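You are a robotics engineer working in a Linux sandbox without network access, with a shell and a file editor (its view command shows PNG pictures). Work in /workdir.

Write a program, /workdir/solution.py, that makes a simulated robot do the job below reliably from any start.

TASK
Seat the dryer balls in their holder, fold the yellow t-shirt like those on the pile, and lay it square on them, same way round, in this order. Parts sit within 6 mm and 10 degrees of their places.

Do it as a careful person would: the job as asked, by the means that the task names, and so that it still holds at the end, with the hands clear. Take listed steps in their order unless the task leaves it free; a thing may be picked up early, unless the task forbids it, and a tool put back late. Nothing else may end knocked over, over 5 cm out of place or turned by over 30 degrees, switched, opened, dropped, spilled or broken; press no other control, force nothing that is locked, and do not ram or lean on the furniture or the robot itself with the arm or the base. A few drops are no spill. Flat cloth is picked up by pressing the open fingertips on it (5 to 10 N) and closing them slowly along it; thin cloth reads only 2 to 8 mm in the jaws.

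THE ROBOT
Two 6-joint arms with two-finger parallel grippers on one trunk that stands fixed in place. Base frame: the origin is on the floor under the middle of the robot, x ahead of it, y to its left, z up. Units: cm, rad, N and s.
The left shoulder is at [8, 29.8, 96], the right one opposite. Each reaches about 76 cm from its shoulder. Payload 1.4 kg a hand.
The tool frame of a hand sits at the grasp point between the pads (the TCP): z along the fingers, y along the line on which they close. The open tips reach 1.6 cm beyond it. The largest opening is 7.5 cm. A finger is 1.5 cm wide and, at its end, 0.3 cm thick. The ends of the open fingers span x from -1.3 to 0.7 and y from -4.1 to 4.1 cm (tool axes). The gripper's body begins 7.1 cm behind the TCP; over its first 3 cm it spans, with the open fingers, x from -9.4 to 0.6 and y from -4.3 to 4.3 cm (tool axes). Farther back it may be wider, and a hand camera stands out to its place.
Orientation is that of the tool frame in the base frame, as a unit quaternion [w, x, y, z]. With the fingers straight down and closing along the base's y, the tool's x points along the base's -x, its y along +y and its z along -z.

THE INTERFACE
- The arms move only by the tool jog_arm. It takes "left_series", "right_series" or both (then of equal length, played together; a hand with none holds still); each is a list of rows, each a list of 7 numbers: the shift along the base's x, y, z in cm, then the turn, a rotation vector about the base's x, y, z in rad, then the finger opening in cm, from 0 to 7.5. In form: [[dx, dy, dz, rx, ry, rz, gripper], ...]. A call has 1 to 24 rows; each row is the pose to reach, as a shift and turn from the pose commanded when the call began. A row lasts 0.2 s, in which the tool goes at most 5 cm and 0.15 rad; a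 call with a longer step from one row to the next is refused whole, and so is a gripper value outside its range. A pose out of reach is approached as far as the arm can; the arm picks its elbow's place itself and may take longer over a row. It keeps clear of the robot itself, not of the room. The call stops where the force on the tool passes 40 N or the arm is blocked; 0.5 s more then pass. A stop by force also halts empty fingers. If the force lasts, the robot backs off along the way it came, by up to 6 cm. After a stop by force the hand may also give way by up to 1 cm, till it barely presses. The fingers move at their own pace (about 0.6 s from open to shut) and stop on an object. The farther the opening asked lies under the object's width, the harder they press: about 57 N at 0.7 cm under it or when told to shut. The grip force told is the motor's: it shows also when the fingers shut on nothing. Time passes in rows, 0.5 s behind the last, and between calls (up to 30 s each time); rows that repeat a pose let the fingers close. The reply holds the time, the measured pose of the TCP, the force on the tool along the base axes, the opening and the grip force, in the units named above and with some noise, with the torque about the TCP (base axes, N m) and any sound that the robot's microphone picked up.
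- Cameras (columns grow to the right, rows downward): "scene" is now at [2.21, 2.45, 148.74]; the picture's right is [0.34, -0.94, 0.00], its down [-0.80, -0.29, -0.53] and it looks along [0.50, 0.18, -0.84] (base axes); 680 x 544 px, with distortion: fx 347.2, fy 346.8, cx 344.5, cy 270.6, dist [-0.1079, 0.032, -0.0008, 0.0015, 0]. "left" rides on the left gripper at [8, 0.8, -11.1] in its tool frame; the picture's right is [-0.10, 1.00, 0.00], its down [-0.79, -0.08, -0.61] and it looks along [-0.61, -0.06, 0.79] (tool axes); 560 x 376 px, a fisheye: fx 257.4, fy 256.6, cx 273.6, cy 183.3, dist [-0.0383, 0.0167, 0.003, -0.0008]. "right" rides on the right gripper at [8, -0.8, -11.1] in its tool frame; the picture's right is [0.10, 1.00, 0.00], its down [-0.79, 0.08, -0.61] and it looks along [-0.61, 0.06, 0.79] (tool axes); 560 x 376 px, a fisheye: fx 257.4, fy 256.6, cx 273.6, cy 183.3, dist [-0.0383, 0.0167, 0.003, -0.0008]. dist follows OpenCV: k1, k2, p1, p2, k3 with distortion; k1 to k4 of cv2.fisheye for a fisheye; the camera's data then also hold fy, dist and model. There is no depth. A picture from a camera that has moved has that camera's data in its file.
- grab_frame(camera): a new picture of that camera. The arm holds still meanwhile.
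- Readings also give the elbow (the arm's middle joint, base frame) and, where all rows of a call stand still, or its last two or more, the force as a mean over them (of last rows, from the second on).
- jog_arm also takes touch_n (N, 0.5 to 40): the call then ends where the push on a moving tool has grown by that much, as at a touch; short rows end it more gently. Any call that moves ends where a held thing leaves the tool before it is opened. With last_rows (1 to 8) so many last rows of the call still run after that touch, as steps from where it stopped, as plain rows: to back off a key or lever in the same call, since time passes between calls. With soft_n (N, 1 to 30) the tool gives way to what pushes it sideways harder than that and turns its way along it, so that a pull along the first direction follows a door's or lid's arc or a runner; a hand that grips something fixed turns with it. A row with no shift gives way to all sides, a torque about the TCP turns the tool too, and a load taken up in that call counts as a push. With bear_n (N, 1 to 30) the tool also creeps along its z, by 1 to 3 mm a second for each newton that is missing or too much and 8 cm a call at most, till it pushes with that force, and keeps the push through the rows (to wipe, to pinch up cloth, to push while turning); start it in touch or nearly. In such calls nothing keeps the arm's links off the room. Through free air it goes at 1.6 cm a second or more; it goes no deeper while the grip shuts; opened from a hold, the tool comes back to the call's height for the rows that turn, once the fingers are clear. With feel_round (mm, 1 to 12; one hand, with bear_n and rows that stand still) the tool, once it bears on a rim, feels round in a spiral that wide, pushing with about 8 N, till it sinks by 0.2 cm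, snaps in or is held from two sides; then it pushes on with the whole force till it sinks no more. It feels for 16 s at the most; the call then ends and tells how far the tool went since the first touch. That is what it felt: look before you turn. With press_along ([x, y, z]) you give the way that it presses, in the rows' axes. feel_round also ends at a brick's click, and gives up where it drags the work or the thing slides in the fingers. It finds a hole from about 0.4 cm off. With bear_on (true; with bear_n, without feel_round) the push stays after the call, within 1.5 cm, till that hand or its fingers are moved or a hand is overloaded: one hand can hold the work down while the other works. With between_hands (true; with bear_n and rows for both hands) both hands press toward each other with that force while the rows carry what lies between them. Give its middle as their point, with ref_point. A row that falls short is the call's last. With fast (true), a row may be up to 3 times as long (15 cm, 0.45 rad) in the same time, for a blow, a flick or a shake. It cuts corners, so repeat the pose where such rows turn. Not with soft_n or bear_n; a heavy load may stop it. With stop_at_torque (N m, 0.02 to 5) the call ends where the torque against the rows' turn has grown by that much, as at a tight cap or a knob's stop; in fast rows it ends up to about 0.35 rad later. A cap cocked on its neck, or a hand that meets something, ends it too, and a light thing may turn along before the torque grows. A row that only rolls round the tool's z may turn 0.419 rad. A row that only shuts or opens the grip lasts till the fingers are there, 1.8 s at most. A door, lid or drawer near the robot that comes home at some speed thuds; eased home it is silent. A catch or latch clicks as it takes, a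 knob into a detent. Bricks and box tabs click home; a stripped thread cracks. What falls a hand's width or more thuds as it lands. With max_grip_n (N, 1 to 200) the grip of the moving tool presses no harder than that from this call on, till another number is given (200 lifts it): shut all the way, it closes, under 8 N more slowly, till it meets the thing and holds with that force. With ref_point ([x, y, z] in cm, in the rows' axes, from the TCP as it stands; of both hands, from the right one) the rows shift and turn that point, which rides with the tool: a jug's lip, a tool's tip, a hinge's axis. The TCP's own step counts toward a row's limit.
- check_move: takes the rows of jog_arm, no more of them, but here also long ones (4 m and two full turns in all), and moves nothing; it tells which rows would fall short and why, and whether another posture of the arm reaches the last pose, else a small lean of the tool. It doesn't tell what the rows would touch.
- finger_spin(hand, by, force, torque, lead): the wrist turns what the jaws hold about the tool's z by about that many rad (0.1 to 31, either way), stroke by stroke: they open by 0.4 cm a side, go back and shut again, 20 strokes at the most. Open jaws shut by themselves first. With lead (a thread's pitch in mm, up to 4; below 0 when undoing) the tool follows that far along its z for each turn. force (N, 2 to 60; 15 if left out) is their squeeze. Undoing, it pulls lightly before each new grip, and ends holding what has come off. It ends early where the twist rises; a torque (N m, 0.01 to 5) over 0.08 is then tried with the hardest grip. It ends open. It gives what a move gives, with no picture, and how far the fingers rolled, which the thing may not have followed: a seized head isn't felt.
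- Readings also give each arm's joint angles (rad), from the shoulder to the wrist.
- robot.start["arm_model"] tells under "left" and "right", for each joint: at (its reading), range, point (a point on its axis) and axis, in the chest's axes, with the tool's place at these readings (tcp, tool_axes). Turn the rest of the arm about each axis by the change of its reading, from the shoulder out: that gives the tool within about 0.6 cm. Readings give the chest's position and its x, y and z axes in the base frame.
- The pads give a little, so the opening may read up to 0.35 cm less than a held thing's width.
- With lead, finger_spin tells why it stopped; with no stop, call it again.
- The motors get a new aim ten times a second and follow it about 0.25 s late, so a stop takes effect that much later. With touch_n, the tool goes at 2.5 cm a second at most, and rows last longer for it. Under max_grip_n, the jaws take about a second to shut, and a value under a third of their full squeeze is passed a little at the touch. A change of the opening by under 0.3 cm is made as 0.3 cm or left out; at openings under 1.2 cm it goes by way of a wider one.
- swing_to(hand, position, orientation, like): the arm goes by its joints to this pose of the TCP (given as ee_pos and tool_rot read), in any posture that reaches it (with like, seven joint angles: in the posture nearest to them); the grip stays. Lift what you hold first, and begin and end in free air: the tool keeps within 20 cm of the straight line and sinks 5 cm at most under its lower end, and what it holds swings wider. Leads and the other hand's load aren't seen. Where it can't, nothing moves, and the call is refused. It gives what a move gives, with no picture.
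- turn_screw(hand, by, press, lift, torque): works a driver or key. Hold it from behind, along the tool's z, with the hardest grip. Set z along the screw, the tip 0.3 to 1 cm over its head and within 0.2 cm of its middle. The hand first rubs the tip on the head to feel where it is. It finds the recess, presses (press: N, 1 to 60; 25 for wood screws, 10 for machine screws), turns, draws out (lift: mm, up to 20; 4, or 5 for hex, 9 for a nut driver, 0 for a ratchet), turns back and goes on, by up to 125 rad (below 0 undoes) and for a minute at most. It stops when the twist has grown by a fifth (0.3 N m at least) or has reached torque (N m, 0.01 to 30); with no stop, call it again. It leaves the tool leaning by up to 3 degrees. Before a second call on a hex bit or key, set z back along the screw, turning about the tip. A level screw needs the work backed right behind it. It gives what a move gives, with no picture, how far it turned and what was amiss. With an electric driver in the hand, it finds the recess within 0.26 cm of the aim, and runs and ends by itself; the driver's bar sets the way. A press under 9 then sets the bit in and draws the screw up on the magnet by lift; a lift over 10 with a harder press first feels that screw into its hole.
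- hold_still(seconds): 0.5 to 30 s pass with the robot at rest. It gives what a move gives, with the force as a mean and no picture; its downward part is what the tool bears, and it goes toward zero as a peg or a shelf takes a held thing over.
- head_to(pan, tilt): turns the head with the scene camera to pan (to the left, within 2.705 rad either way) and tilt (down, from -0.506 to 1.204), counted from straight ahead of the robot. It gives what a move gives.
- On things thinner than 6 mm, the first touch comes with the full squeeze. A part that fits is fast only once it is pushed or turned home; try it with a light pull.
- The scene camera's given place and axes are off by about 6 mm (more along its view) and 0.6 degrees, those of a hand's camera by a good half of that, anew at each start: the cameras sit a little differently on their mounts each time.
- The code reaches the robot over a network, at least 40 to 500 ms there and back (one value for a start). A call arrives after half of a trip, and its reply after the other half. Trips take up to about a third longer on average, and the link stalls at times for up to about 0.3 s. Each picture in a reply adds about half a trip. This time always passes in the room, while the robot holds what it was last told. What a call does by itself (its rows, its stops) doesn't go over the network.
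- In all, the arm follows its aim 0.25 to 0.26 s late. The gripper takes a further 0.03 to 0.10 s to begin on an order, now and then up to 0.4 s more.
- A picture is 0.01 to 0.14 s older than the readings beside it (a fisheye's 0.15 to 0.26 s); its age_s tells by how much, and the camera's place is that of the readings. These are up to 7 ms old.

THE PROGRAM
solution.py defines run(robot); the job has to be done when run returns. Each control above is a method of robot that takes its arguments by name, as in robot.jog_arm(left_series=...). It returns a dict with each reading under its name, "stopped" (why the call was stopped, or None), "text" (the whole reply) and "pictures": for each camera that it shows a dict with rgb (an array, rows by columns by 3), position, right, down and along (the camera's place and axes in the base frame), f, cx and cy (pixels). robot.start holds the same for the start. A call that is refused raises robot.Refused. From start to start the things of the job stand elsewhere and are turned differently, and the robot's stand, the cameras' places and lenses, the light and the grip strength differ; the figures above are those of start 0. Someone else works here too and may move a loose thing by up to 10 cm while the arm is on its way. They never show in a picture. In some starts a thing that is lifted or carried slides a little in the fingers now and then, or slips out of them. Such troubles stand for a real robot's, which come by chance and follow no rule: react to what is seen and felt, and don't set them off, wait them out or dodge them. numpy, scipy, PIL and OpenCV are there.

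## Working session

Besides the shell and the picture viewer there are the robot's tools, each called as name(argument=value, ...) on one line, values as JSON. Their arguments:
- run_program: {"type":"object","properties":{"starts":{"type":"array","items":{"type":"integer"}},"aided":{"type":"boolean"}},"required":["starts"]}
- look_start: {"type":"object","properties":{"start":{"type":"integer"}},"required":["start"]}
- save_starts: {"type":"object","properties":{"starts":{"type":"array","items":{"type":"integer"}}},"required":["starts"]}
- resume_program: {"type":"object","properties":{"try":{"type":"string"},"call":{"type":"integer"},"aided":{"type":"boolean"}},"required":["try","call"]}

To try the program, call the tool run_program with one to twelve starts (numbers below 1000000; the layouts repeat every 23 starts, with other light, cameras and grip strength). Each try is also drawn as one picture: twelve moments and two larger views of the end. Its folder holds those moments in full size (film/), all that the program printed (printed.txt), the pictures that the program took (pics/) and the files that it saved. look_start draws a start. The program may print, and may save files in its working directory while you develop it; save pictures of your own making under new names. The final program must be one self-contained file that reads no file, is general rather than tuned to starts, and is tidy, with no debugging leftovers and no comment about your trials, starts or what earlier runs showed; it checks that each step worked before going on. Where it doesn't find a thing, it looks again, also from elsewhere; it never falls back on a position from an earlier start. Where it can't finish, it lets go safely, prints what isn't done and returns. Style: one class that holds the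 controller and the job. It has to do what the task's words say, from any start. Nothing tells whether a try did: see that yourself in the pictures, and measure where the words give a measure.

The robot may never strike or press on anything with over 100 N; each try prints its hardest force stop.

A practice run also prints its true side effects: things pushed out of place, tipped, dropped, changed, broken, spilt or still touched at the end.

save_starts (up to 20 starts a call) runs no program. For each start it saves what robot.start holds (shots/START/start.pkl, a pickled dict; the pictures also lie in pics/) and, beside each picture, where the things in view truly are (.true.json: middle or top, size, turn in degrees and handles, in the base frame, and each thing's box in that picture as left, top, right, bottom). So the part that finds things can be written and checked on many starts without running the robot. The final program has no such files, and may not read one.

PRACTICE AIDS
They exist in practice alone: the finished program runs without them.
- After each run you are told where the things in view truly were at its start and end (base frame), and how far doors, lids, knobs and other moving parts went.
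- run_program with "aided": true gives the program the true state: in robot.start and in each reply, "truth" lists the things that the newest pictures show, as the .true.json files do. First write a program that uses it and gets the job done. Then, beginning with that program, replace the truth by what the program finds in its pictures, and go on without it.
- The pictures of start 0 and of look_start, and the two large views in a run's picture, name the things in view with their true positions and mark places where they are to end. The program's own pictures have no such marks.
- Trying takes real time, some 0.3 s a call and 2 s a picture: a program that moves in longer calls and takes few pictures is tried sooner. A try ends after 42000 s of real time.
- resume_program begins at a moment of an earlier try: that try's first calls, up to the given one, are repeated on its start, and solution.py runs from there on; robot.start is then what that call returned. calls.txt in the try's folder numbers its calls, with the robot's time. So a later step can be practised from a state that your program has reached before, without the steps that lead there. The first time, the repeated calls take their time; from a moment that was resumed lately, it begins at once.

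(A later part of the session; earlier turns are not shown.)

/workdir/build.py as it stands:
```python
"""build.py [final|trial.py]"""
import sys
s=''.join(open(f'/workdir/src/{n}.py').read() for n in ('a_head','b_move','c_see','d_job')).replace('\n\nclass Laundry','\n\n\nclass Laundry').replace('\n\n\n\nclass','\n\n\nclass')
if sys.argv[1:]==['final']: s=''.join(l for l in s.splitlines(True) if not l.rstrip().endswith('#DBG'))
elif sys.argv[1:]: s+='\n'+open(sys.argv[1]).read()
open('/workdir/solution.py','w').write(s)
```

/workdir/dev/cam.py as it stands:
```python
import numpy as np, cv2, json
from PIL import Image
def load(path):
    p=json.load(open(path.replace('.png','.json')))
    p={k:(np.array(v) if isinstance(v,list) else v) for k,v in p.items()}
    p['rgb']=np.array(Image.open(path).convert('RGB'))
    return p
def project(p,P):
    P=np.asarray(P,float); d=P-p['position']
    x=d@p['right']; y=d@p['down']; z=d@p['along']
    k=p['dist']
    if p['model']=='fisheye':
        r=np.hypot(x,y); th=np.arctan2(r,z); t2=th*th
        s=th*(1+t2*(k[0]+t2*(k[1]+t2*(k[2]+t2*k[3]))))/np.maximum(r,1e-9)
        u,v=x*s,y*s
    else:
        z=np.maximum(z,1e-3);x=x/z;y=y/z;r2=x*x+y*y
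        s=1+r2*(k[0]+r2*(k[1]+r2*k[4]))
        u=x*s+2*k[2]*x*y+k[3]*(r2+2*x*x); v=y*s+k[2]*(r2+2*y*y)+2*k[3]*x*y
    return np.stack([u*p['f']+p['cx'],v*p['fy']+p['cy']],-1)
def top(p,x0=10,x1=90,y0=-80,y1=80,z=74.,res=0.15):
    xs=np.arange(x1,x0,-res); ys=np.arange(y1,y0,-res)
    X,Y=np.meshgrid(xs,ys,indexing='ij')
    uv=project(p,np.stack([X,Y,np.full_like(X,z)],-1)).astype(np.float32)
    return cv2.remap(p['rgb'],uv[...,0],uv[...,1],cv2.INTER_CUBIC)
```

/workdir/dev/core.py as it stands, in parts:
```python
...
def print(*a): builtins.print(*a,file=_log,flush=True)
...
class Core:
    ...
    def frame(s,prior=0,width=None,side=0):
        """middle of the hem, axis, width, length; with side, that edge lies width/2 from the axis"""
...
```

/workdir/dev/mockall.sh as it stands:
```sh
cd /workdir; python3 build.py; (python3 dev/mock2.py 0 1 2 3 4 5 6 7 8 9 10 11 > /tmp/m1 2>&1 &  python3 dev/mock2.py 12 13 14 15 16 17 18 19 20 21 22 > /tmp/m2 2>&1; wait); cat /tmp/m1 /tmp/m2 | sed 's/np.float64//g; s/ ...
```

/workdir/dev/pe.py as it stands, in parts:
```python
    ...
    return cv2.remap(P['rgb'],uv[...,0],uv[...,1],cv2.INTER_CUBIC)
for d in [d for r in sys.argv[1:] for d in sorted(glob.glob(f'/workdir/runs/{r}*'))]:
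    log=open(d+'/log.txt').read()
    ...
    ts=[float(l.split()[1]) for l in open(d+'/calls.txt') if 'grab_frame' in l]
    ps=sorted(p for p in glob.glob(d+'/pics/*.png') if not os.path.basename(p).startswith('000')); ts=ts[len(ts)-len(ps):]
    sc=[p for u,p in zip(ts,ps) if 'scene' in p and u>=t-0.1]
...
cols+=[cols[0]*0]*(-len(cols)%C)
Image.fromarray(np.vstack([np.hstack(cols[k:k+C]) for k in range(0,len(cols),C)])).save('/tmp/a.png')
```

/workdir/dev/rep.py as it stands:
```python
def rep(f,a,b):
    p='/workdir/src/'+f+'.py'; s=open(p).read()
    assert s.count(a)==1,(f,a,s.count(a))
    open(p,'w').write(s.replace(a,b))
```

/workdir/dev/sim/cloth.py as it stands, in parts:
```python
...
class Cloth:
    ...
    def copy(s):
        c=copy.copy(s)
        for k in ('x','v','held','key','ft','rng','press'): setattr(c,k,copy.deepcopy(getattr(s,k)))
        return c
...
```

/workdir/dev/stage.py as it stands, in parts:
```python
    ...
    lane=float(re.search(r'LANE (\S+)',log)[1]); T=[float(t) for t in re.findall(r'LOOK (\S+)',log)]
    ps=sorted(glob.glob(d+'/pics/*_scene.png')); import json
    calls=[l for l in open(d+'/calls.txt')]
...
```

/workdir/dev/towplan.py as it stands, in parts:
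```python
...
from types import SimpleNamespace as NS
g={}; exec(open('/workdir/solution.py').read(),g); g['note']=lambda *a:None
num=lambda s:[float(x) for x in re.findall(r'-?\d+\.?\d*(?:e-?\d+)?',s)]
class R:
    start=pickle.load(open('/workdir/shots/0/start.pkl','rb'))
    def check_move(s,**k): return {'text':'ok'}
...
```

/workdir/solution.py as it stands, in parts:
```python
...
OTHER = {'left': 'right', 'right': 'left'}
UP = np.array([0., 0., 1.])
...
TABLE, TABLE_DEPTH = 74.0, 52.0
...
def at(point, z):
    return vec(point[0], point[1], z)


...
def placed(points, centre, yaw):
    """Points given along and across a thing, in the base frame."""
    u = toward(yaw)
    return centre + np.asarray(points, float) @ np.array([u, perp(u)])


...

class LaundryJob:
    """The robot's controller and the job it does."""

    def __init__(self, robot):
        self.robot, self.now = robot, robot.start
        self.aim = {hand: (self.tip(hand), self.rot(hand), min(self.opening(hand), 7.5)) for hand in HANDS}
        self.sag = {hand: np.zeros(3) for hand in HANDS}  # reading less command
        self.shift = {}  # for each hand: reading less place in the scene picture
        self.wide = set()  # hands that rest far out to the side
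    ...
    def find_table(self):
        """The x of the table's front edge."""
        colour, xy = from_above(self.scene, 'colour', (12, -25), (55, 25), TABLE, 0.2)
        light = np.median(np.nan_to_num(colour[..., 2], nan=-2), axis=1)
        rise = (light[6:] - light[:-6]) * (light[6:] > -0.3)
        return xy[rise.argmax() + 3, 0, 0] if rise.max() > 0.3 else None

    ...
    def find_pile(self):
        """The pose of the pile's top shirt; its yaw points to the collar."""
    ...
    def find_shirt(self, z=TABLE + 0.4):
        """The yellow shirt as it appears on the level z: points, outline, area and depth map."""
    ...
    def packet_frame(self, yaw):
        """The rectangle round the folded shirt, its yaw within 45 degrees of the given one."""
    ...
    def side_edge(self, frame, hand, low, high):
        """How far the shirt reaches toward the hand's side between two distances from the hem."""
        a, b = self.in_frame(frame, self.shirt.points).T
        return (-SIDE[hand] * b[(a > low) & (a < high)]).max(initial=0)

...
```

```bash
cd /workdir && for n in 1129 1189 1260 1265 1358; do sed -n "${n}p" solution.py; done; python3 - <<'EOF'
import sys
sys.path.insert(0,'/workdir/dev')
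from rep import rep
rep('b_move',"for cost, gap, choice in sorted(ranked, key=lambda entry: entry[0]):","for _, gap, choice in sorted(ranked, key=lambda entry: entry[0]):\n            cost = _  #DBG")
rep('d_job',"""                       across: [(pressed, None, None), (held + 1.5 * UP, None, None, 1.5), (held + 7 * UP, None, None)]})""","""                       across: [(pressed, None, None), (held + 1.5 * UP, None, None, 1.5),
                                (held + 7 * UP, None, None)]})""")
rep('d_job',"""            routes[hand] = [at(placed((a, y) * mirror, frame.origin, frame.yaw), TABLE + z) for y, z in [(b, 0)] + route]""","""            routes[hand] = [at(placed((a, y) * mirror, frame.origin, frame.yaw), TABLE + z)
                            for y, z in [(b, 0)] + route]""")
rep('d_job',"""                lines[hand] += np.clip(0.7 * (lines[hand] - self.side_edge(frame, OTHER[side], *parts[hand])), -1.2, 1.2)""","""                error = lines[hand] - self.side_edge(frame, OTHER[side], *parts[hand])
                lines[hand] += np.clip(0.7 * error, -1.2, 1.2)""")
rep('d_job',"""                excess = {hand: self.side_edge(frame, side, *parts[hand]) - dragged - line for hand, line in lines.items()}""","""                excess = {hand: self.side_edge(frame, side, *parts[hand]) - dragged - line
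                          for hand, line in lines.items()}""")
rep('d_job',"""        heights = np.minimum(np.interp(gone, (0, 6, 14), (4.5, 9, 15)), np.interp(gone[-1] - gone, (22, 32), (14.5, 13)))""","""        heights = np.minimum(np.interp(gone, (0, 6, 14), (4.5, 9, 15)),
                             np.interp(gone[-1] - gone, (22, 32), (14.5, 13)))""")
EOF
bash dev/mockall.sh | tr '\n' ' '; python3 build.py final; python3 dev/mock2.py 1 9; awk 'length>120' solution.py | wc -l; grep -c DBG solution.py
```

```text
                       across: [(pressed, None, None), (held + 1.5 * UP, None, None, 1.5), (held + 7 * UP, None, None)]})
            routes[hand] = [at(placed((a, y) * mirror, frame.origin, frame.yaw), TABLE + z) for y, z in [(b, 0)] + route]
                lines[hand] += np.clip(0.7 * (lines[hand] - self.side_edge(frame, OTHER[side], *parts[hand])), -1.2, 1.2)
                excess = {hand: self.side_edge(frame, side, *parts[hand]) - dragged - line for hand, line in lines.items()}
        heights = np.minimum(np.interp(gone, (0, 6, 14), (4.5, 9, 15)), np.interp(gone[-1] - gone, (22, 32), (14.5, 13)))
  0;  1;  2;  3;  4;  5;  6;  7;  8;  9;  10;  11;  12; fold_sideleft stance [(-2, 43, 53), (43, 36, 36)] gap 6.6 cost 116.9;  13;  14;  15; drag_onto_pile NO STANCE [([ 48.2, -11. , 74.3])];  16;  17;  18;  19;  20;  21;  22;== 1
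Done.
413.5 cpu 7
== 9
Done.
405.5 cpu 7
0
0
```

```bash
cd /workdir && grep -c DBG solution.py; cp solution.py /tmp/sol_053.py; cp -r src src_v16; md5sum solution.py
```

```text
0
975008068a8685effdd5f84590e47357  solution.py
```

run_program(starts=[576,579,582,583,584,585,586,587,589,592,595,597])

```text
start 576: the program ran to its end; ended at 431 s after 192 calls; force stops 0; side effects: none; picture: runs/053_start576/film.png
truly, at the start (base frame, cm): ball holder middle [52.7, 18.2, 75.0], turned -144.0 degrees; dryer ball middle [51.1, -11.4, 76.3], turned -2.0 degrees; dryer ball middle [35.4, -5.5, 76.3], turned -89.0 degrees; dryer ball middle [41.3, -13.4, 76.3], turned -111.0 degrees; yellow t-shirt middle [52.0, -30.7, 76.4], its own corners (two of the hem, then the upper outer ends) [[49.7, -29.1, 74.2], [44.4, -26.0, 74.3], [46.2, -24.6, 74.4], [58.6, -33.5, 74.1]], the middle of its top edge [49.2, -19.0, 74.2], 26% lying open
truly, at the end (base frame, cm): ball holder middle [52.7, 18.2, 75.0], turned -144.0 degrees; dryer ball middle [49.4, 23.4, 76.9], turned 50.0 degrees; dryer ball middle [56.0, 12.9, 77.0], turned -63.0 degrees; dryer ball middle [52.5, 18.3, 76.9], turned -77.0 degrees; yellow t-shirt middle [49.2, -68.1, 79.3], its own corners (two of the hem, then the upper outer ends) [[53.0, -61.7, 78.9], [57.1, -67.0, 78.9], [54.4, -70.8, 78.9], [53.7, -68.3, 80.0]], the middle of its top edge [56.7, -61.9, 78.2], 29% lying open
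Done.

start 579: the program ran to its end; ended at 356 s after 173 calls; force stops 0; side effects: none; picture: runs/053_start579/film.png
truly, at the start (base frame, cm): ball holder middle [47.6, 15.2, 75.0], turned 102.0 degrees; dryer ball middle [42.4, 30.0, 76.3], turned -83.0 degrees; dryer ball middle [28.1, -3.8, 76.3], turned 72.0 degrees; dryer ball middle [45.6, -28.6, 76.3], turned 142.0 degrees; yellow t-shirt middle [42.8, -9.7, 76.4], its own corners (two of the hem, then the upper outer ends) [[41.2, -7.5, 74.2], [37.0, -2.9, 74.3], [39.2, -2.0, 74.4], [48.3, -14.3, 74.1]], the middle of its top edge [43.8, 2.3, 74.2], 26% lying open
truly, at the end (base frame, cm): ball holder middle [47.6, 15.2, 75.0], turned 102.0 degrees; dryer ball middle [54.3, 16.4, 77.0], turned -98.0 degrees; dryer ball middle [47.9, 14.9, 76.9], turned 106.0 degrees; dryer ball middle [41.6, 13.6, 76.9], turned -138.0 degrees; yellow t-shirt middle [49.4, -56.2, 79.3], its own corners (two of the hem, then the upper outer ends) [[53.5, -49.1, 78.9], [57.7, -54.2, 79.1], [53.2, -59.6, 78.9], [53.7, -54.1, 79.6]], the middle of its top edge [57.3, -51.0, 78.2], 29% lying open
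Done.

start 582: the program ran to its end; ended at 310 s after 160 calls; force stops 0; side effects: none; picture: runs/053_start582/film.png
truly, at the start (base frame, cm): ball holder middle [38.6, 32.9, 75.0], turned -94.0 degrees; dryer ball middle [36.4, 8.0, 76.3], turned 66.0 degrees; dryer ball middle [26.4, -9.2, 76.3], turned 34.0 degrees; dryer ball middle [39.4, -36.5, 76.3], turned 66.0 degrees; yellow t-shirt middle [44.9, -20.0, 76.4], its own corners (two of the hem, then the upper outer ends) [[43.3, -17.8, 74.2], [39.2, -13.1, 74.3], [41.4, -12.4, 74.4], [50.3, -24.8, 74.1]], the middle of its top edge [46.1, -8.1, 74.2], 27% lying open
truly, at the end (base frame, cm): ball holder middle [38.6, 32.9, 75.0], turned -94.0 degrees; dryer ball middle [45.3, 32.1, 76.9], turned 105.0 degrees; dryer ball middle [38.8, 32.5, 76.9], turned 101.0 degrees; dryer ball middle [32.3, 33.2, 76.9], turned -171.0 degrees; yellow t-shirt middle [43.9, -52.3, 79.4], its own corners (two of the hem, then the upper outer ends) [[50.3, -47.4, 78.7], [49.6, -53.5, 78.6], [46.7, -56.5, 80.0], [47.8, -50.6, 78.5]], the middle of its top edge [53.7, -51.5, 78.2], 29% lying open; folded red t-shirt middle [44.1, -52.0, 77.0], turned -86.0 degrees; folded teal t-shirt middle [44.8, -52.6, 75.0], turned -89.0 degrees
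Done.

start 583: the program ran to its end; ended at 407 s after 192 calls; force stops 0; side effects: none; picture: runs/053_start583/film.png
truly, at the start (base frame, cm): ball holder middle [37.1, 14.8, 75.0], turned 179.0 degrees; dryer ball middle [55.8, 8.0, 76.3], turned -152.0 degrees; dryer ball middle [33.5, -13.9, 76.3], turned -160.0 degrees; dryer ball middle [34.8, -27.2, 76.3], turned 71.0 degrees; yellow t-shirt middle [51.3, -34.2, 76.4], its own corners (two of the hem, then the upper outer ends) [[49.9, -31.8, 74.2], [46.3, -26.8, 74.3], [48.5, -26.2, 74.4], [56.2, -39.4, 74.1]], the middle of its top edge [53.5, -22.4, 74.2], 26% lying open
truly, at the end (base frame, cm): ball holder middle [37.1, 14.8, 75.0], turned 179.0 degrees; dryer ball middle [36.9, 15.1, 77.0], turned -70.0 degrees; dryer ball middle [36.8, 8.5, 76.9], turned -157.0 degrees; dryer ball middle [37.6, 21.0, 76.9], turned 100.0 degrees; yellow t-shirt middle [41.2, -67.6, 79.4], its own corners (two of the hem, then the upper outer ends) [[48.4, -64.5, 78.9], [48.3, -71.1, 79.0], [39.6, -71.4, 79.4], [42.5, -66.5, 79.9]], the middle of its top edge [51.2, -67.8, 78.2], 28% lying open; folded red t-shirt middle [41.6, -67.1, 77.0], turned -95.0 degrees
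Done.

start 584: the program ran to its end; ended at 354 s after 174 calls; force stops 0; side effects: none; picture: runs/053_start584/film.png
truly, at the start (base frame, cm): ball holder middle [58.5, 21.0, 75.0], turned 5.0 degrees; dryer ball middle [47.0, 15.9, 76.3], turned 118.0 degrees; dryer ball middle [48.9, 35.6, 76.3], turned 88.0 degrees; dryer ball middle [45.0, 1.5, 76.3], turned 32.0 degrees; yellow t-shirt middle [60.2, -11.7, 76.4], its own corners (two of the hem, then the upper outer ends) [[59.0, -9.2, 74.2], [55.9, -3.9, 74.3], [58.1, -3.5, 74.4], [64.6, -17.4, 74.1]], the middle of its top edge [63.5, -0.2, 74.2], 26% lying open
truly, at the end (base frame, cm): ball holder middle [58.5, 21.0, 75.0], turned 5.0 degrees; dryer ball middle [58.4, 21.2, 77.0], turned 89.0 degrees; dryer ball middle [59.0, 14.8, 77.0], turned 39.0 degrees; dryer ball middle [58.4, 27.2, 77.0], turned 21.0 degrees; yellow t-shirt middle [54.9, -38.5, 77.7], its own corners (two of the hem, then the upper outer ends) [[62.0, -26.6, 76.4], [62.2, -32.5, 78.2], [52.7, -60.4, 74.3], [51.1, -35.0, 77.8]], the middle of its top edge [62.7, -40.5, 79.3], 39% lying open
Not done: lay it on the pile; the t-shirt does not lie square on the pile.

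start 585: the program ran to its end; ended at 374 s after 176 calls; force stops 0; side effects: none; picture: runs/053_start585/film.png
truly, at the start (base frame, cm): ball holder middle [34.2, 61.7, 75.0], turned 10.0 degrees; dryer ball middle [46.9, 40.7, 76.3], turned 149.0 degrees; dryer ball middle [35.7, 27.8, 76.3], turned 156.0 degrees; dryer ball middle [33.1, 0.3, 76.3], turned 122.0 degrees; yellow t-shirt middle [44.5, 13.8, 76.4], its own corners (two of the hem, then the upper outer ends) [[42.3, 15.5, 74.2], [37.3, 19.1, 74.3], [39.2, 20.4, 74.4], [50.8, 10.4, 74.1]], the middle of its top edge [42.8, 25.6, 74.2], 26% lying open; folded red t-shirt middle [41.8, -24.9, 77.0], turned -106.0 degrees; folded teal t-shirt middle [41.9, -25.7, 75.0], turned -109.0 degrees
truly, at the end (base frame, cm): ball holder middle [34.2, 61.7, 75.0], turned 10.0 degrees; dryer ball middle [35.2, 55.7, 76.9], turned -161.0 degrees; dryer ball middle [32.8, 67.6, 77.0], turned -139.0 degrees; dryer ball middle [34.0, 61.3, 77.1], turned -134.0 degrees; yellow t-shirt middle [41.6, -24.9, 79.3], its own corners (two of the hem, then the upper outer ends) [[49.5, -23.9, 79.0], [45.6, -31.0, 79.6], [43.9, -24.6, 78.6], [46.0, -22.4, 78.9]], the middle of its top edge [50.1, -27.8, 78.3], 28% lying open; folded red t-shirt middle [41.8, -24.9, 77.0], turned -106.0 degrees; folded teal t-shirt middle [41.9, -25.7, 75.0], turned -109.0 degrees
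Done.

start 586: the program ran to its end; ended at 342 s after 165 calls; force stops 0; side effects: none; picture: runs/053_start586/film.png
truly, at the start (base frame, cm): ball holder middle [46.2, 25.7, 75.0], turned 48.0 degrees; dryer ball middle [30.3, 7.5, 76.3], turned 116.0 degrees; dryer ball middle [29.5, -3.2, 76.3], turned -178.0 degrees; dryer ball middle [25.2, -26.8, 76.3], turned 162.0 degrees; yellow t-shirt middle [41.0, -22.5, 76.4], its own corners (two of the hem, then the upper outer ends) [[39.3, -20.3, 74.2], [35.1, -15.7, 74.3], [37.2, -14.9, 74.4], [46.5, -27.1, 74.1]], the middle of its top edge [41.8, -10.5, 74.2], 26% lying open; folded red t-shirt middle [38.0, -48.9, 77.0], turned -97.0 degrees; folded teal t-shirt middle [38.4, -49.6, 75.0], turned -100.0 degrees
truly, at the end (base frame, cm): ball holder middle [46.2, 25.7, 75.0], turned 48.0 degrees; dryer ball middle [51.2, 21.2, 76.9], turned 147.0 degrees; dryer ball middle [46.6, 25.5, 76.9], turned -130.0 degrees; dryer ball middle [41.8, 29.8, 77.0], turned -105.0 degrees; yellow t-shirt middle [37.7, -48.6, 79.4], its own corners (two of the hem, then the upper outer ends) [[44.7, -45.5, 79.0], [44.9, -52.0, 79.1], [41.0, -48.7, 78.6], [38.5, -45.5, 79.1]], the middle of its top edge [47.1, -48.5, 78.2], 29% lying open; folded red t-shirt middle [38.0, -48.9, 77.0], turned -97.0 degrees; folded teal t-shirt middle [38.4, -49.6, 75.0], turned -100.0 degrees
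Done.

start 587: the program ran to its end; ended at 412 s after 187 calls; force stops 0; side effects: none; picture: runs/053_start587/film.png
truly, at the start (base frame, cm): ball holder middle [46.5, 8.5, 75.0], turned 100.0 degrees; dryer ball middle [33.1, -1.9, 76.3], turned 41.0 degrees; dryer ball middle [40.5, 19.6, 76.3], turned -43.0 degrees; dryer ball middle [35.0, -15.9, 76.3], turned 32.0 degrees; yellow t-shirt middle [48.1, -9.4, 76.4], its own corners (two of the hem, then the upper outer ends) [[46.3, -7.2, 74.2], [42.2, -2.7, 74.3], [44.2, -1.8, 74.4], [53.7, -13.9, 74.1]], the middle of its top edge [48.8, 2.6, 74.2], 26% lying open; folded red t-shirt middle [45.4, -40.3, 77.0], turned -66.0 degrees; folded teal t-shirt middle [46.1, -40.3, 75.0], turned -69.0 degrees
truly, at the end (base frame, cm): ball holder middle [46.5, 8.5, 75.0], turned 100.0 degrees; dryer ball middle [46.9, 8.4, 76.9], turned 63.0 degrees; dryer ball middle [52.5, 9.5, 77.0], turned -55.0 degrees; dryer ball middle [40.5, 7.6, 76.9], turned 77.0 degrees; yellow t-shirt middle [45.4, -39.4, 79.2], its own corners (two of the hem, then the upper outer ends) [[52.4, -31.0, 80.3], [53.8, -42.8, 79.5], [55.1, -49.2, 78.1], [50.0, -33.4, 80.1]], the middle of its top edge [43.5, -33.3, 82.7], 32% lying open; folded red t-shirt middle [45.4, -40.3, 77.0], turned -66.0 degrees; folded teal t-shirt middle [46.1, -40.3, 75.0], turned -68.0 degrees
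Done.

start 589: the program ran to its end; ended at 388 s after 169 calls; force stops 1, the hardest at 153 N; side effects: none; picture: runs/053_start589/film.png
truly, at the start (base frame, cm): ball holder middle [55.8, 51.6, 75.0], turned -50.0 degrees; dryer ball middle [46.0, 35.5, 76.3], turned -163.0 degrees; dryer ball middle [54.8, 30.3, 76.3], turned 37.0 degrees; dryer ball middle [38.5, -1.4, 76.3], turned 133.0 degrees; yellow t-shirt middle [54.0, 3.4, 76.4], its own corners (two of the hem, then the upper outer ends) [[51.8, 5.2, 74.2], [46.7, 8.6, 74.3], [48.5, 9.9, 74.4], [60.5, 0.3, 74.1]], the middle of its top edge [51.9, 15.2, 74.2], 26% lying open
truly, at the end (base frame, cm): ball holder middle [55.8, 51.6, 75.0], turned -50.0 degrees; dryer ball middle [60.5, 55.3, 77.1], turned -125.0 degrees; dryer ball middle [51.4, 47.6, 77.0], turned 57.0 degrees; dryer ball middle [55.7, 51.6, 77.0], turned -161.0 degrees; yellow t-shirt middle [47.6, -33.4, 79.4], its own corners (two of the hem, then the upper outer ends) [[53.9, -29.2, 79.0], [53.6, -34.4, 78.8], [52.3, -38.5, 79.0], [52.3, -31.5, 79.0]], the middle of its top edge [56.5, -29.9, 78.1], 29% lying open; folded red t-shirt middle [47.1, -32.6, 77.0], turned -74.0 degrees; folded teal t-shirt middle [47.8, -32.7, 75.0], turned -77.0 degrees
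Done.

start 592: the program ran to its end; ended at 410 s after 181 calls; force stops 0; side effects: none; picture: runs/053_start592/film.png
truly, at the start (base frame, cm): ball holder middle [57.8, 27.0, 75.0], turned 88.0 degrees; dryer ball middle [38.3, -1.8, 76.3], turned -165.0 degrees; dryer ball middle [33.6, -12.8, 76.3], turned 135.0 degrees; dryer ball middle [35.8, -39.4, 76.3], turned -76.0 degrees; yellow t-shirt middle [51.7, -12.7, 76.4], its own corners (two of the hem, then the upper outer ends) [[50.1, -10.4, 74.2], [46.3, -5.5, 74.3], [48.5, -4.8, 74.4], [56.8, -17.7, 74.1]], the middle of its top edge [53.4, -0.8, 74.2], 26% lying open; folded red t-shirt middle [40.1, -59.0, 77.0], turned -88.0 degrees; folded teal t-shirt middle [40.8, -59.6, 75.0], turned -91.0 degrees
truly, at the end (base frame, cm): ball holder middle [57.8, 27.0, 75.0], turned 88.0 degrees; dryer ball middle [64.1, 26.5, 77.0], turned -119.0 degrees; dryer ball middle [57.6, 27.5, 77.0], turned -169.0 degrees; dryer ball middle [51.6, 26.8, 77.0], turned 31.0 degrees; yellow t-shirt middle [39.9, -59.7, 79.4], its own corners (two of the hem, then the upper outer ends) [[48.1, -56.2, 79.0], [47.7, -62.8, 79.4], [44.5, -58.9, 78.6], [39.0, -53.7, 79.0]], the middle of its top edge [49.0, -58.8, 78.8], 27% lying open; folded red t-shirt middle [40.1, -59.0, 77.0], turned -88.0 degrees; folded teal t-shirt middle [40.8, -59.6, 75.0], turned -91.0 degrees
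Done.

start 595: the program ran to its end; ended at 330 s after 168 calls; force stops 0; side effects: none; picture: runs/053_start595/film.png
truly, at the start (base frame, cm): ball holder middle [45.6, 30.6, 75.0], turned 63.0 degrees; dryer ball middle [45.1, 18.1, 76.3], turned -165.0 degrees; dryer ball middle [31.0, 13.7, 76.3], turned 11.0 degrees; dryer ball middle [29.2, -25.7, 76.3], turned 148.0 degrees; yellow t-shirt middle [45.7, -12.6, 76.4], its own corners (two of the hem, then the upper outer ends) [[44.3, -10.2, 74.2], [40.6, -5.2, 74.3], [42.8, -4.6, 74.4], [50.7, -17.8, 74.1]], the middle of its top edge [47.9, -0.8, 74.2], 26% lying open
truly, at the end (base frame, cm): ball holder middle [45.6, 30.6, 75.0], turned 63.0 degrees; dryer ball middle [45.8, 30.2, 76.9], turned -147.0 degrees; dryer ball middle [51.6, 27.4, 76.9], turned 43.0 degrees; dryer ball middle [40.2, 33.1, 77.0], turned -85.0 degrees; yellow t-shirt middle [47.2, -55.5, 79.4], its own corners (two of the hem, then the upper outer ends) [[52.5, -50.2, 79.1], [53.4, -56.8, 78.9], [52.5, -59.0, 79.9], [45.7, -53.1, 78.8]], the middle of its top edge [56.3, -50.4, 78.2], 30% lying open; folded red t-shirt middle [47.8, -55.1, 77.0], turned -63.0 degrees
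Done.

start 597: the program ran to its end; ended at 295 s after 153 calls; force stops 0; side effects: none; picture: runs/053_start597/film.png
truly, at the start (base frame, cm): ball holder middle [49.1, 23.6, 75.0], turned -161.0 degrees; dryer ball middle [41.5, 7.0, 76.3], turned 171.0 degrees; dryer ball middle [49.8, 2.8, 76.3], turned 119.0 degrees; dryer ball middle [38.7, -11.4, 76.3], turned -77.0 degrees; yellow t-shirt middle [56.1, -12.3, 76.4], its own corners (two of the hem, then the upper outer ends) [[54.3, -10.2, 74.2], [50.0, -5.8, 74.3], [52.1, -4.9, 74.4], [61.8, -16.7, 74.1]], the middle of its top edge [56.5, -0.3, 74.2], 26% lying open
truly, at the end (base frame, cm): ball holder middle [49.1, 23.6, 75.0], turned -161.0 degrees; dryer ball middle [51.0, 17.7, 76.9], turned 168.0 degrees; dryer ball middle [48.8, 23.9, 76.9], turned 117.0 degrees; dryer ball middle [46.8, 29.8, 76.9], turned -65.0 degrees; yellow t-shirt middle [50.7, -51.8, 79.4], its own corners (two of the hem, then the upper outer ends) [[53.0, -44.6, 79.2], [56.6, -53.0, 79.1], [57.3, -53.8, 79.1], [53.3, -46.2, 79.5]], the middle of its top edge [60.4, -48.7, 77.5], 30% lying open
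Done.
```

```bash
cd /workdir; ls runs/053_start589; grep -n -i -E 'stop|force' runs/053_start589/calls.txt | head; head -5 runs/053_start589/calls.txt | cut -c1-300; cat > dev/fends.py <<'EOF'
"""fends.py RUNS: last scene picture in the pile's frame, for runs without a log"""
import sys,glob,os,re,pickle
sys.path.insert(0,'/workdir/dev')
from cam import *
g={}; exec(open('/workdir/solution.py').read(),g)
class R: start=pickle.load(open('/workdir/shots/0/start.pkl','rb'))
S=int(os.environ.get('S',320)); C=int(os.environ.get('C',6)); D=32; ims=[]
for d in [d for r in sys.argv[1:] for d in sorted(glob.glob(f'/workdir/runs/{r}*'))]:
    ps=sorted(p for p in glob.glob(d+'/pics/*_scene.png') if not os.path.basename(p).startswith('000'))
    j=g['LaundryJob'](R()); j.scene=g['develop'](load(ps[3])); j.edge=j.find_table(); j.pile=j.find_pile()
    for p in ps[4:]:
        if j.pile is None: j.scene=g['develop'](load(p)); j.pile=j.find_pile()
    (x,y),w=j.pile.centre,j.pile.yaw; P=load(ps[-1]); j.scene=g['develop'](P); j.shirt=j.find_shirt(79.3); k=j.packet_frame(w)
    o=g['placed'](k.origin-j.pile.centre,0,-w); print(os.path.basename(d),'off',o.round(1),'askew %.1f L %.1f W %.1f fill %.2f'%(k.yaw-w,k.length,k.width,j.shirt.area/k.length/k.width))
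    u=np.linspace(D/2,-D/2,S); A,B=np.meshgrid(u,u,indexing='ij'); c,s=np.cos(np.radians(w)),np.sin(np.radians(w))
    uv=project(P,np.stack([x+A*c-B*s,y+A*s+B*c,A*0+79.5],-1)).astype(np.float32); im=cv2.remap(P['rgb'],uv[...,0],uv[...,1],cv2.INTER_CUBIC)
    im=np.clip(im*(205/np.percentile(im,90)),0,255).astype(np.uint8)
    for sa in(1,-1):
        for sb in(1,-1):
            p=np.array([S/2+sb*8.7*S/D,S/2+sa*9.5*S/D]).astype(int); cv2.line(im,tuple(p),(p[0]-sb*8,p[1]),(0,0,255)); cv2.line(im,tuple(p),(p[0],p[1]-sa*8),(0,0,255))
    cv2.putText(im,os.path.basename(d)[9:],(3,11),0,0.4,(255,0,0),1); ims.append(im)
ims+=[ims[0]*0]*(-len(ims)%C)
Image.fromarray(np.vstack([np.hstack(ims[i:i+C]) for i in range(0,len(ims),C)])).save('/tmp/a.png')
EOF
python3 dev/fends.py 053
```

```text
calls.txt
film
film.png
pics
printed.txt
solution.py
1 1.6 s head_to
2 5.0 s jog_arm
3 5.3 s grab_frame
4 7.7 s jog_arm
5 8.0 s grab_frame
053_start576 off [-0.1 -0. ] askew 2.1 L 20.2 W 19.8 fill 0.84
053_start579 off [0.2 0. ] askew -3.3 L 19.7 W 20.6 fill 0.90
053_start582 off [ 0.2 -0.2] askew 0.9 L 20.2 W 19.4 fill 0.89
053_start583 off [0.7 0.3] askew 2.4 L 20.0 W 17.5 fill 0.79
053_start584 off [-1.1  3.9] askew 6.0 L 27.5 W 26.2 fill 0.62
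053_start585 off [ 0.4 -0.2] askew -1.7 L 20.5 W 19.2 fill 0.87
053_start586 off [0.3 0.4] askew 1.6 L 20.2 W 18.6 fill 0.91
053_start587 off [1.1 0.6] askew -2.6 L 20.0 W 22.3 fill 0.86
053_start589 off [ 0.4 -0.7] askew 1.5 L 20.2 W 19.8 fill 0.84
053_start592 off [ 0.2 -0.8] askew -0.5 L 19.6 W 19.9 fill 0.89
053_start595 off [ 0.  -0.3] askew -3.5 L 20.8 W 21.0 fill 0.88
053_start597 off [ 0.7 -0.3] askew -1.9 L 19.8 W 19.2 fill 0.89
```

View /tmp/a.png

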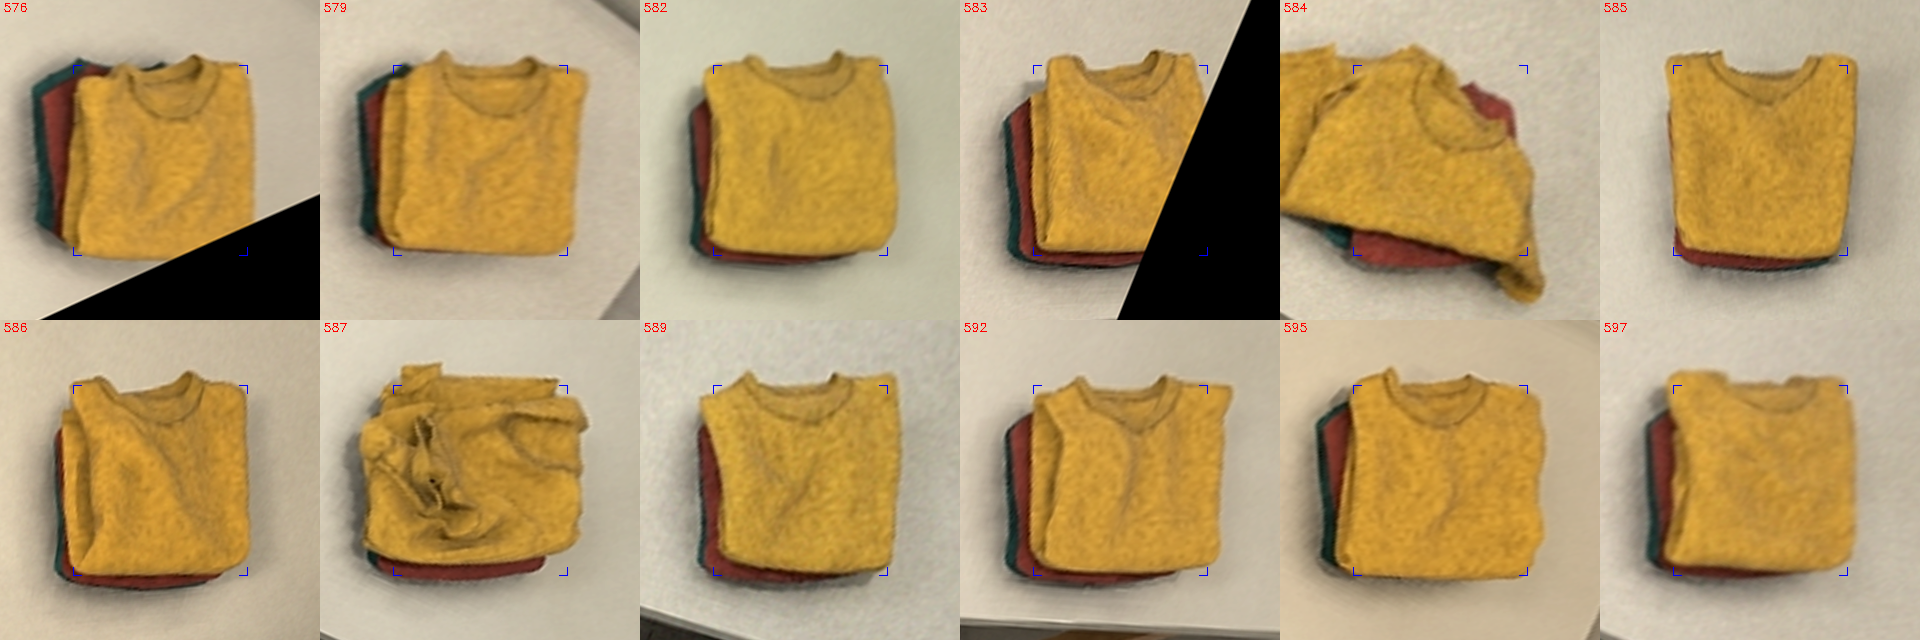

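```bash
cd /workdir && cat > dev/seq.py <<'EOF'
"""seq.py RUN_startS from to : scene pictures from above, with call number and time"""
import sys,glob,os
sys.path.insert(0,'/workdir/dev')
from cam import *
d=glob.glob(f'/workdir/runs/{sys.argv[1]}*')[0]; lo,hi=float(sys.argv[2]),float(sys.argv[3]); S=int(os.environ.get('S',300)); C=int(os.environ.get('C',7))
cs=[(int(l.split()[0]),float(l.split()[1])) for l in open(d+'/calls.txt') if 'grab_frame' in l]
ps=sorted(p for p in glob.glob(d+'/pics/*.png') if not os.path.basename(p).startswith('000')); cs=cs[len(cs)-len(ps):]
X,Y,D=eval(os.environ.get('V','(48,-8,70)')); ims=[]
for (n,t),p in zip(cs,ps):
    if lo<=t<=hi and ('scene' in p or os.environ.get('H')):
        if 'scene' in p: im=top(load(p),x0=X-D/2,x1=X+D/2,y0=Y-D/2,y1=Y+D/2,res=D/S,z=75)[:S,:S].copy()
        else: im=np.array(Image.open(p).convert('RGB').crop((90,0,466,376)).resize((S,S)))
        cv2.putText(im,'%s c%d t%d'%(os.path.basename(p)[:5],n,t),(3,12),0,0.45,(255,0,0),1); ims.append(im)
ims+=[ims[0]*0]*(-len(ims)%C)
Image.fromarray(np.vstack([np.hstack(ims[i:i+C]) for i in range(0,len(ims),C)])).save(os.environ.get('O','/tmp/a.png'))
EOF
O=/tmp/a.png V='(56,-12,70)' python3 dev/seq.py 053_start584 150 360; O=/tmp/b.png python3 dev/seq.py 053_start587 170 420; cat runs/053_start589/printed.txt; awk '{printf "%s:%s:%s ", $1,$2,substr($4,1,1)}' runs/053_start589/calls.txt
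```

```text
Done.
1:1.6:h 2:5.0:j 3:5.3:g 4:7.7:j 5:8.0:g 6:11.7:j 7:12.0:g 8:13.9:j 9:15.3:j 10:18.9:j 11:19.2:g 12:23.3:j 13:23.7:g 14:25.5:j 15:27.9:j 16:31.0:j 17:31.4:g 18:33.2:j 19:35.5:j 20:39.3:j 21:39.6:g 22:44.6:j 23:44.9:g 24:46.7:j 25:49.1:j 26:53.2:j 27:53.5:g 28:55.4:j 29:57.6:j 30:61.3:j 31:61.6:g 32:66.1:j 33:66.4:g 34:68.2:j 35:70.6:j 36:73.1:j 37:73.4:g 38:75.3:j 39:77.5:j 40:80.8:j 41:81.1:g 42:81.8:g 43:82.3:g 44:88.1:j 45:89.7:j 46:95.0:j 47:99.4:j 48:99.7:g 49:105.4:j 50:108.2:j 51:112.7:j 52:113.0:g 53:114.1:c 54:119.7:j 55:121.6:j 56:121.9:g 57:122.4:g 58:125.6:j 59:131.2:j 60:132.5:j 61:134.8:j 62:140.0:j 63:140.4:g 64:141.5:c 65:145.7:j 66:147.7:j 67:148.0:g 68:148.5:g 69:151.7:j 70:157.3:j 71:158.3:j 72:160.5:j 73:164.6:j 74:165.0:g 75:165.7:c 76:171.4:j 77:173.2:j 78:173.5:g 79:174.1:g 80:177.5:j 81:183.1:j 82:185.6:j 83:187.7:j 84:192.9:j 85:193.2:g 86:194.0:c 87:199.4:j 88:201.2:j 89:204.6:j 90:206.9:j 91:212.2:j 92:212.6:g 93:213.7:c 94:214.1:c 95:219.8:j 96:221.8:j 97:222.1:g 98:225.5:j 99:228.0:j 100:232.2:j 101:234.1:j 102:234.3:g 103:237.8:j 104:240.3:j 105:240.6:g 106:243.4:j 107:248.1:j 108:248.4:g 109:249.1:c 110:249.4:c 111:254.4:j 112:256.3:j 113:256.8:g 114:260.3:j 115:262.9:j 116:267.8:j 117:269.6:j 118:269.9:g 119:273.5:j 120:276.0:j 121:276.3:g 122:283.7:j 123:288.5:j 124:288.8:g 125:289.5:c 126:294.6:j 127:296.4:j 128:298.7:j 129:299.8:j 130:300.9:j 131:303.2:j 132:308.0:j 133:308.3:g 134:309.0:c 135:314.4:j 136:317.1:j 137:317.5:g 138:318.0:g 139:321.2:j 140:323.4:j 141:323.7:g 142:327.3:j 143:334.7:j 144:339.9:j 145:340.2:g 146:340.8:g 147:341.5:g 148:342.1:c 149:345.9:j 150:347.7:j 151:348.1:g 152:351.5:j 153:357.1:j 154:359.8:j 155:360.1:g 156:363.0:j 157:363.4:g 158:365.9:j 159:368.1:j 160:368.4:g 161:369.0:c 162:373.2:j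 163:375.1:j 164:375.4:g 165:378.4:j 166:381.2:j 167:383.6:j 168:387.6:j 169:388.0:g 
```

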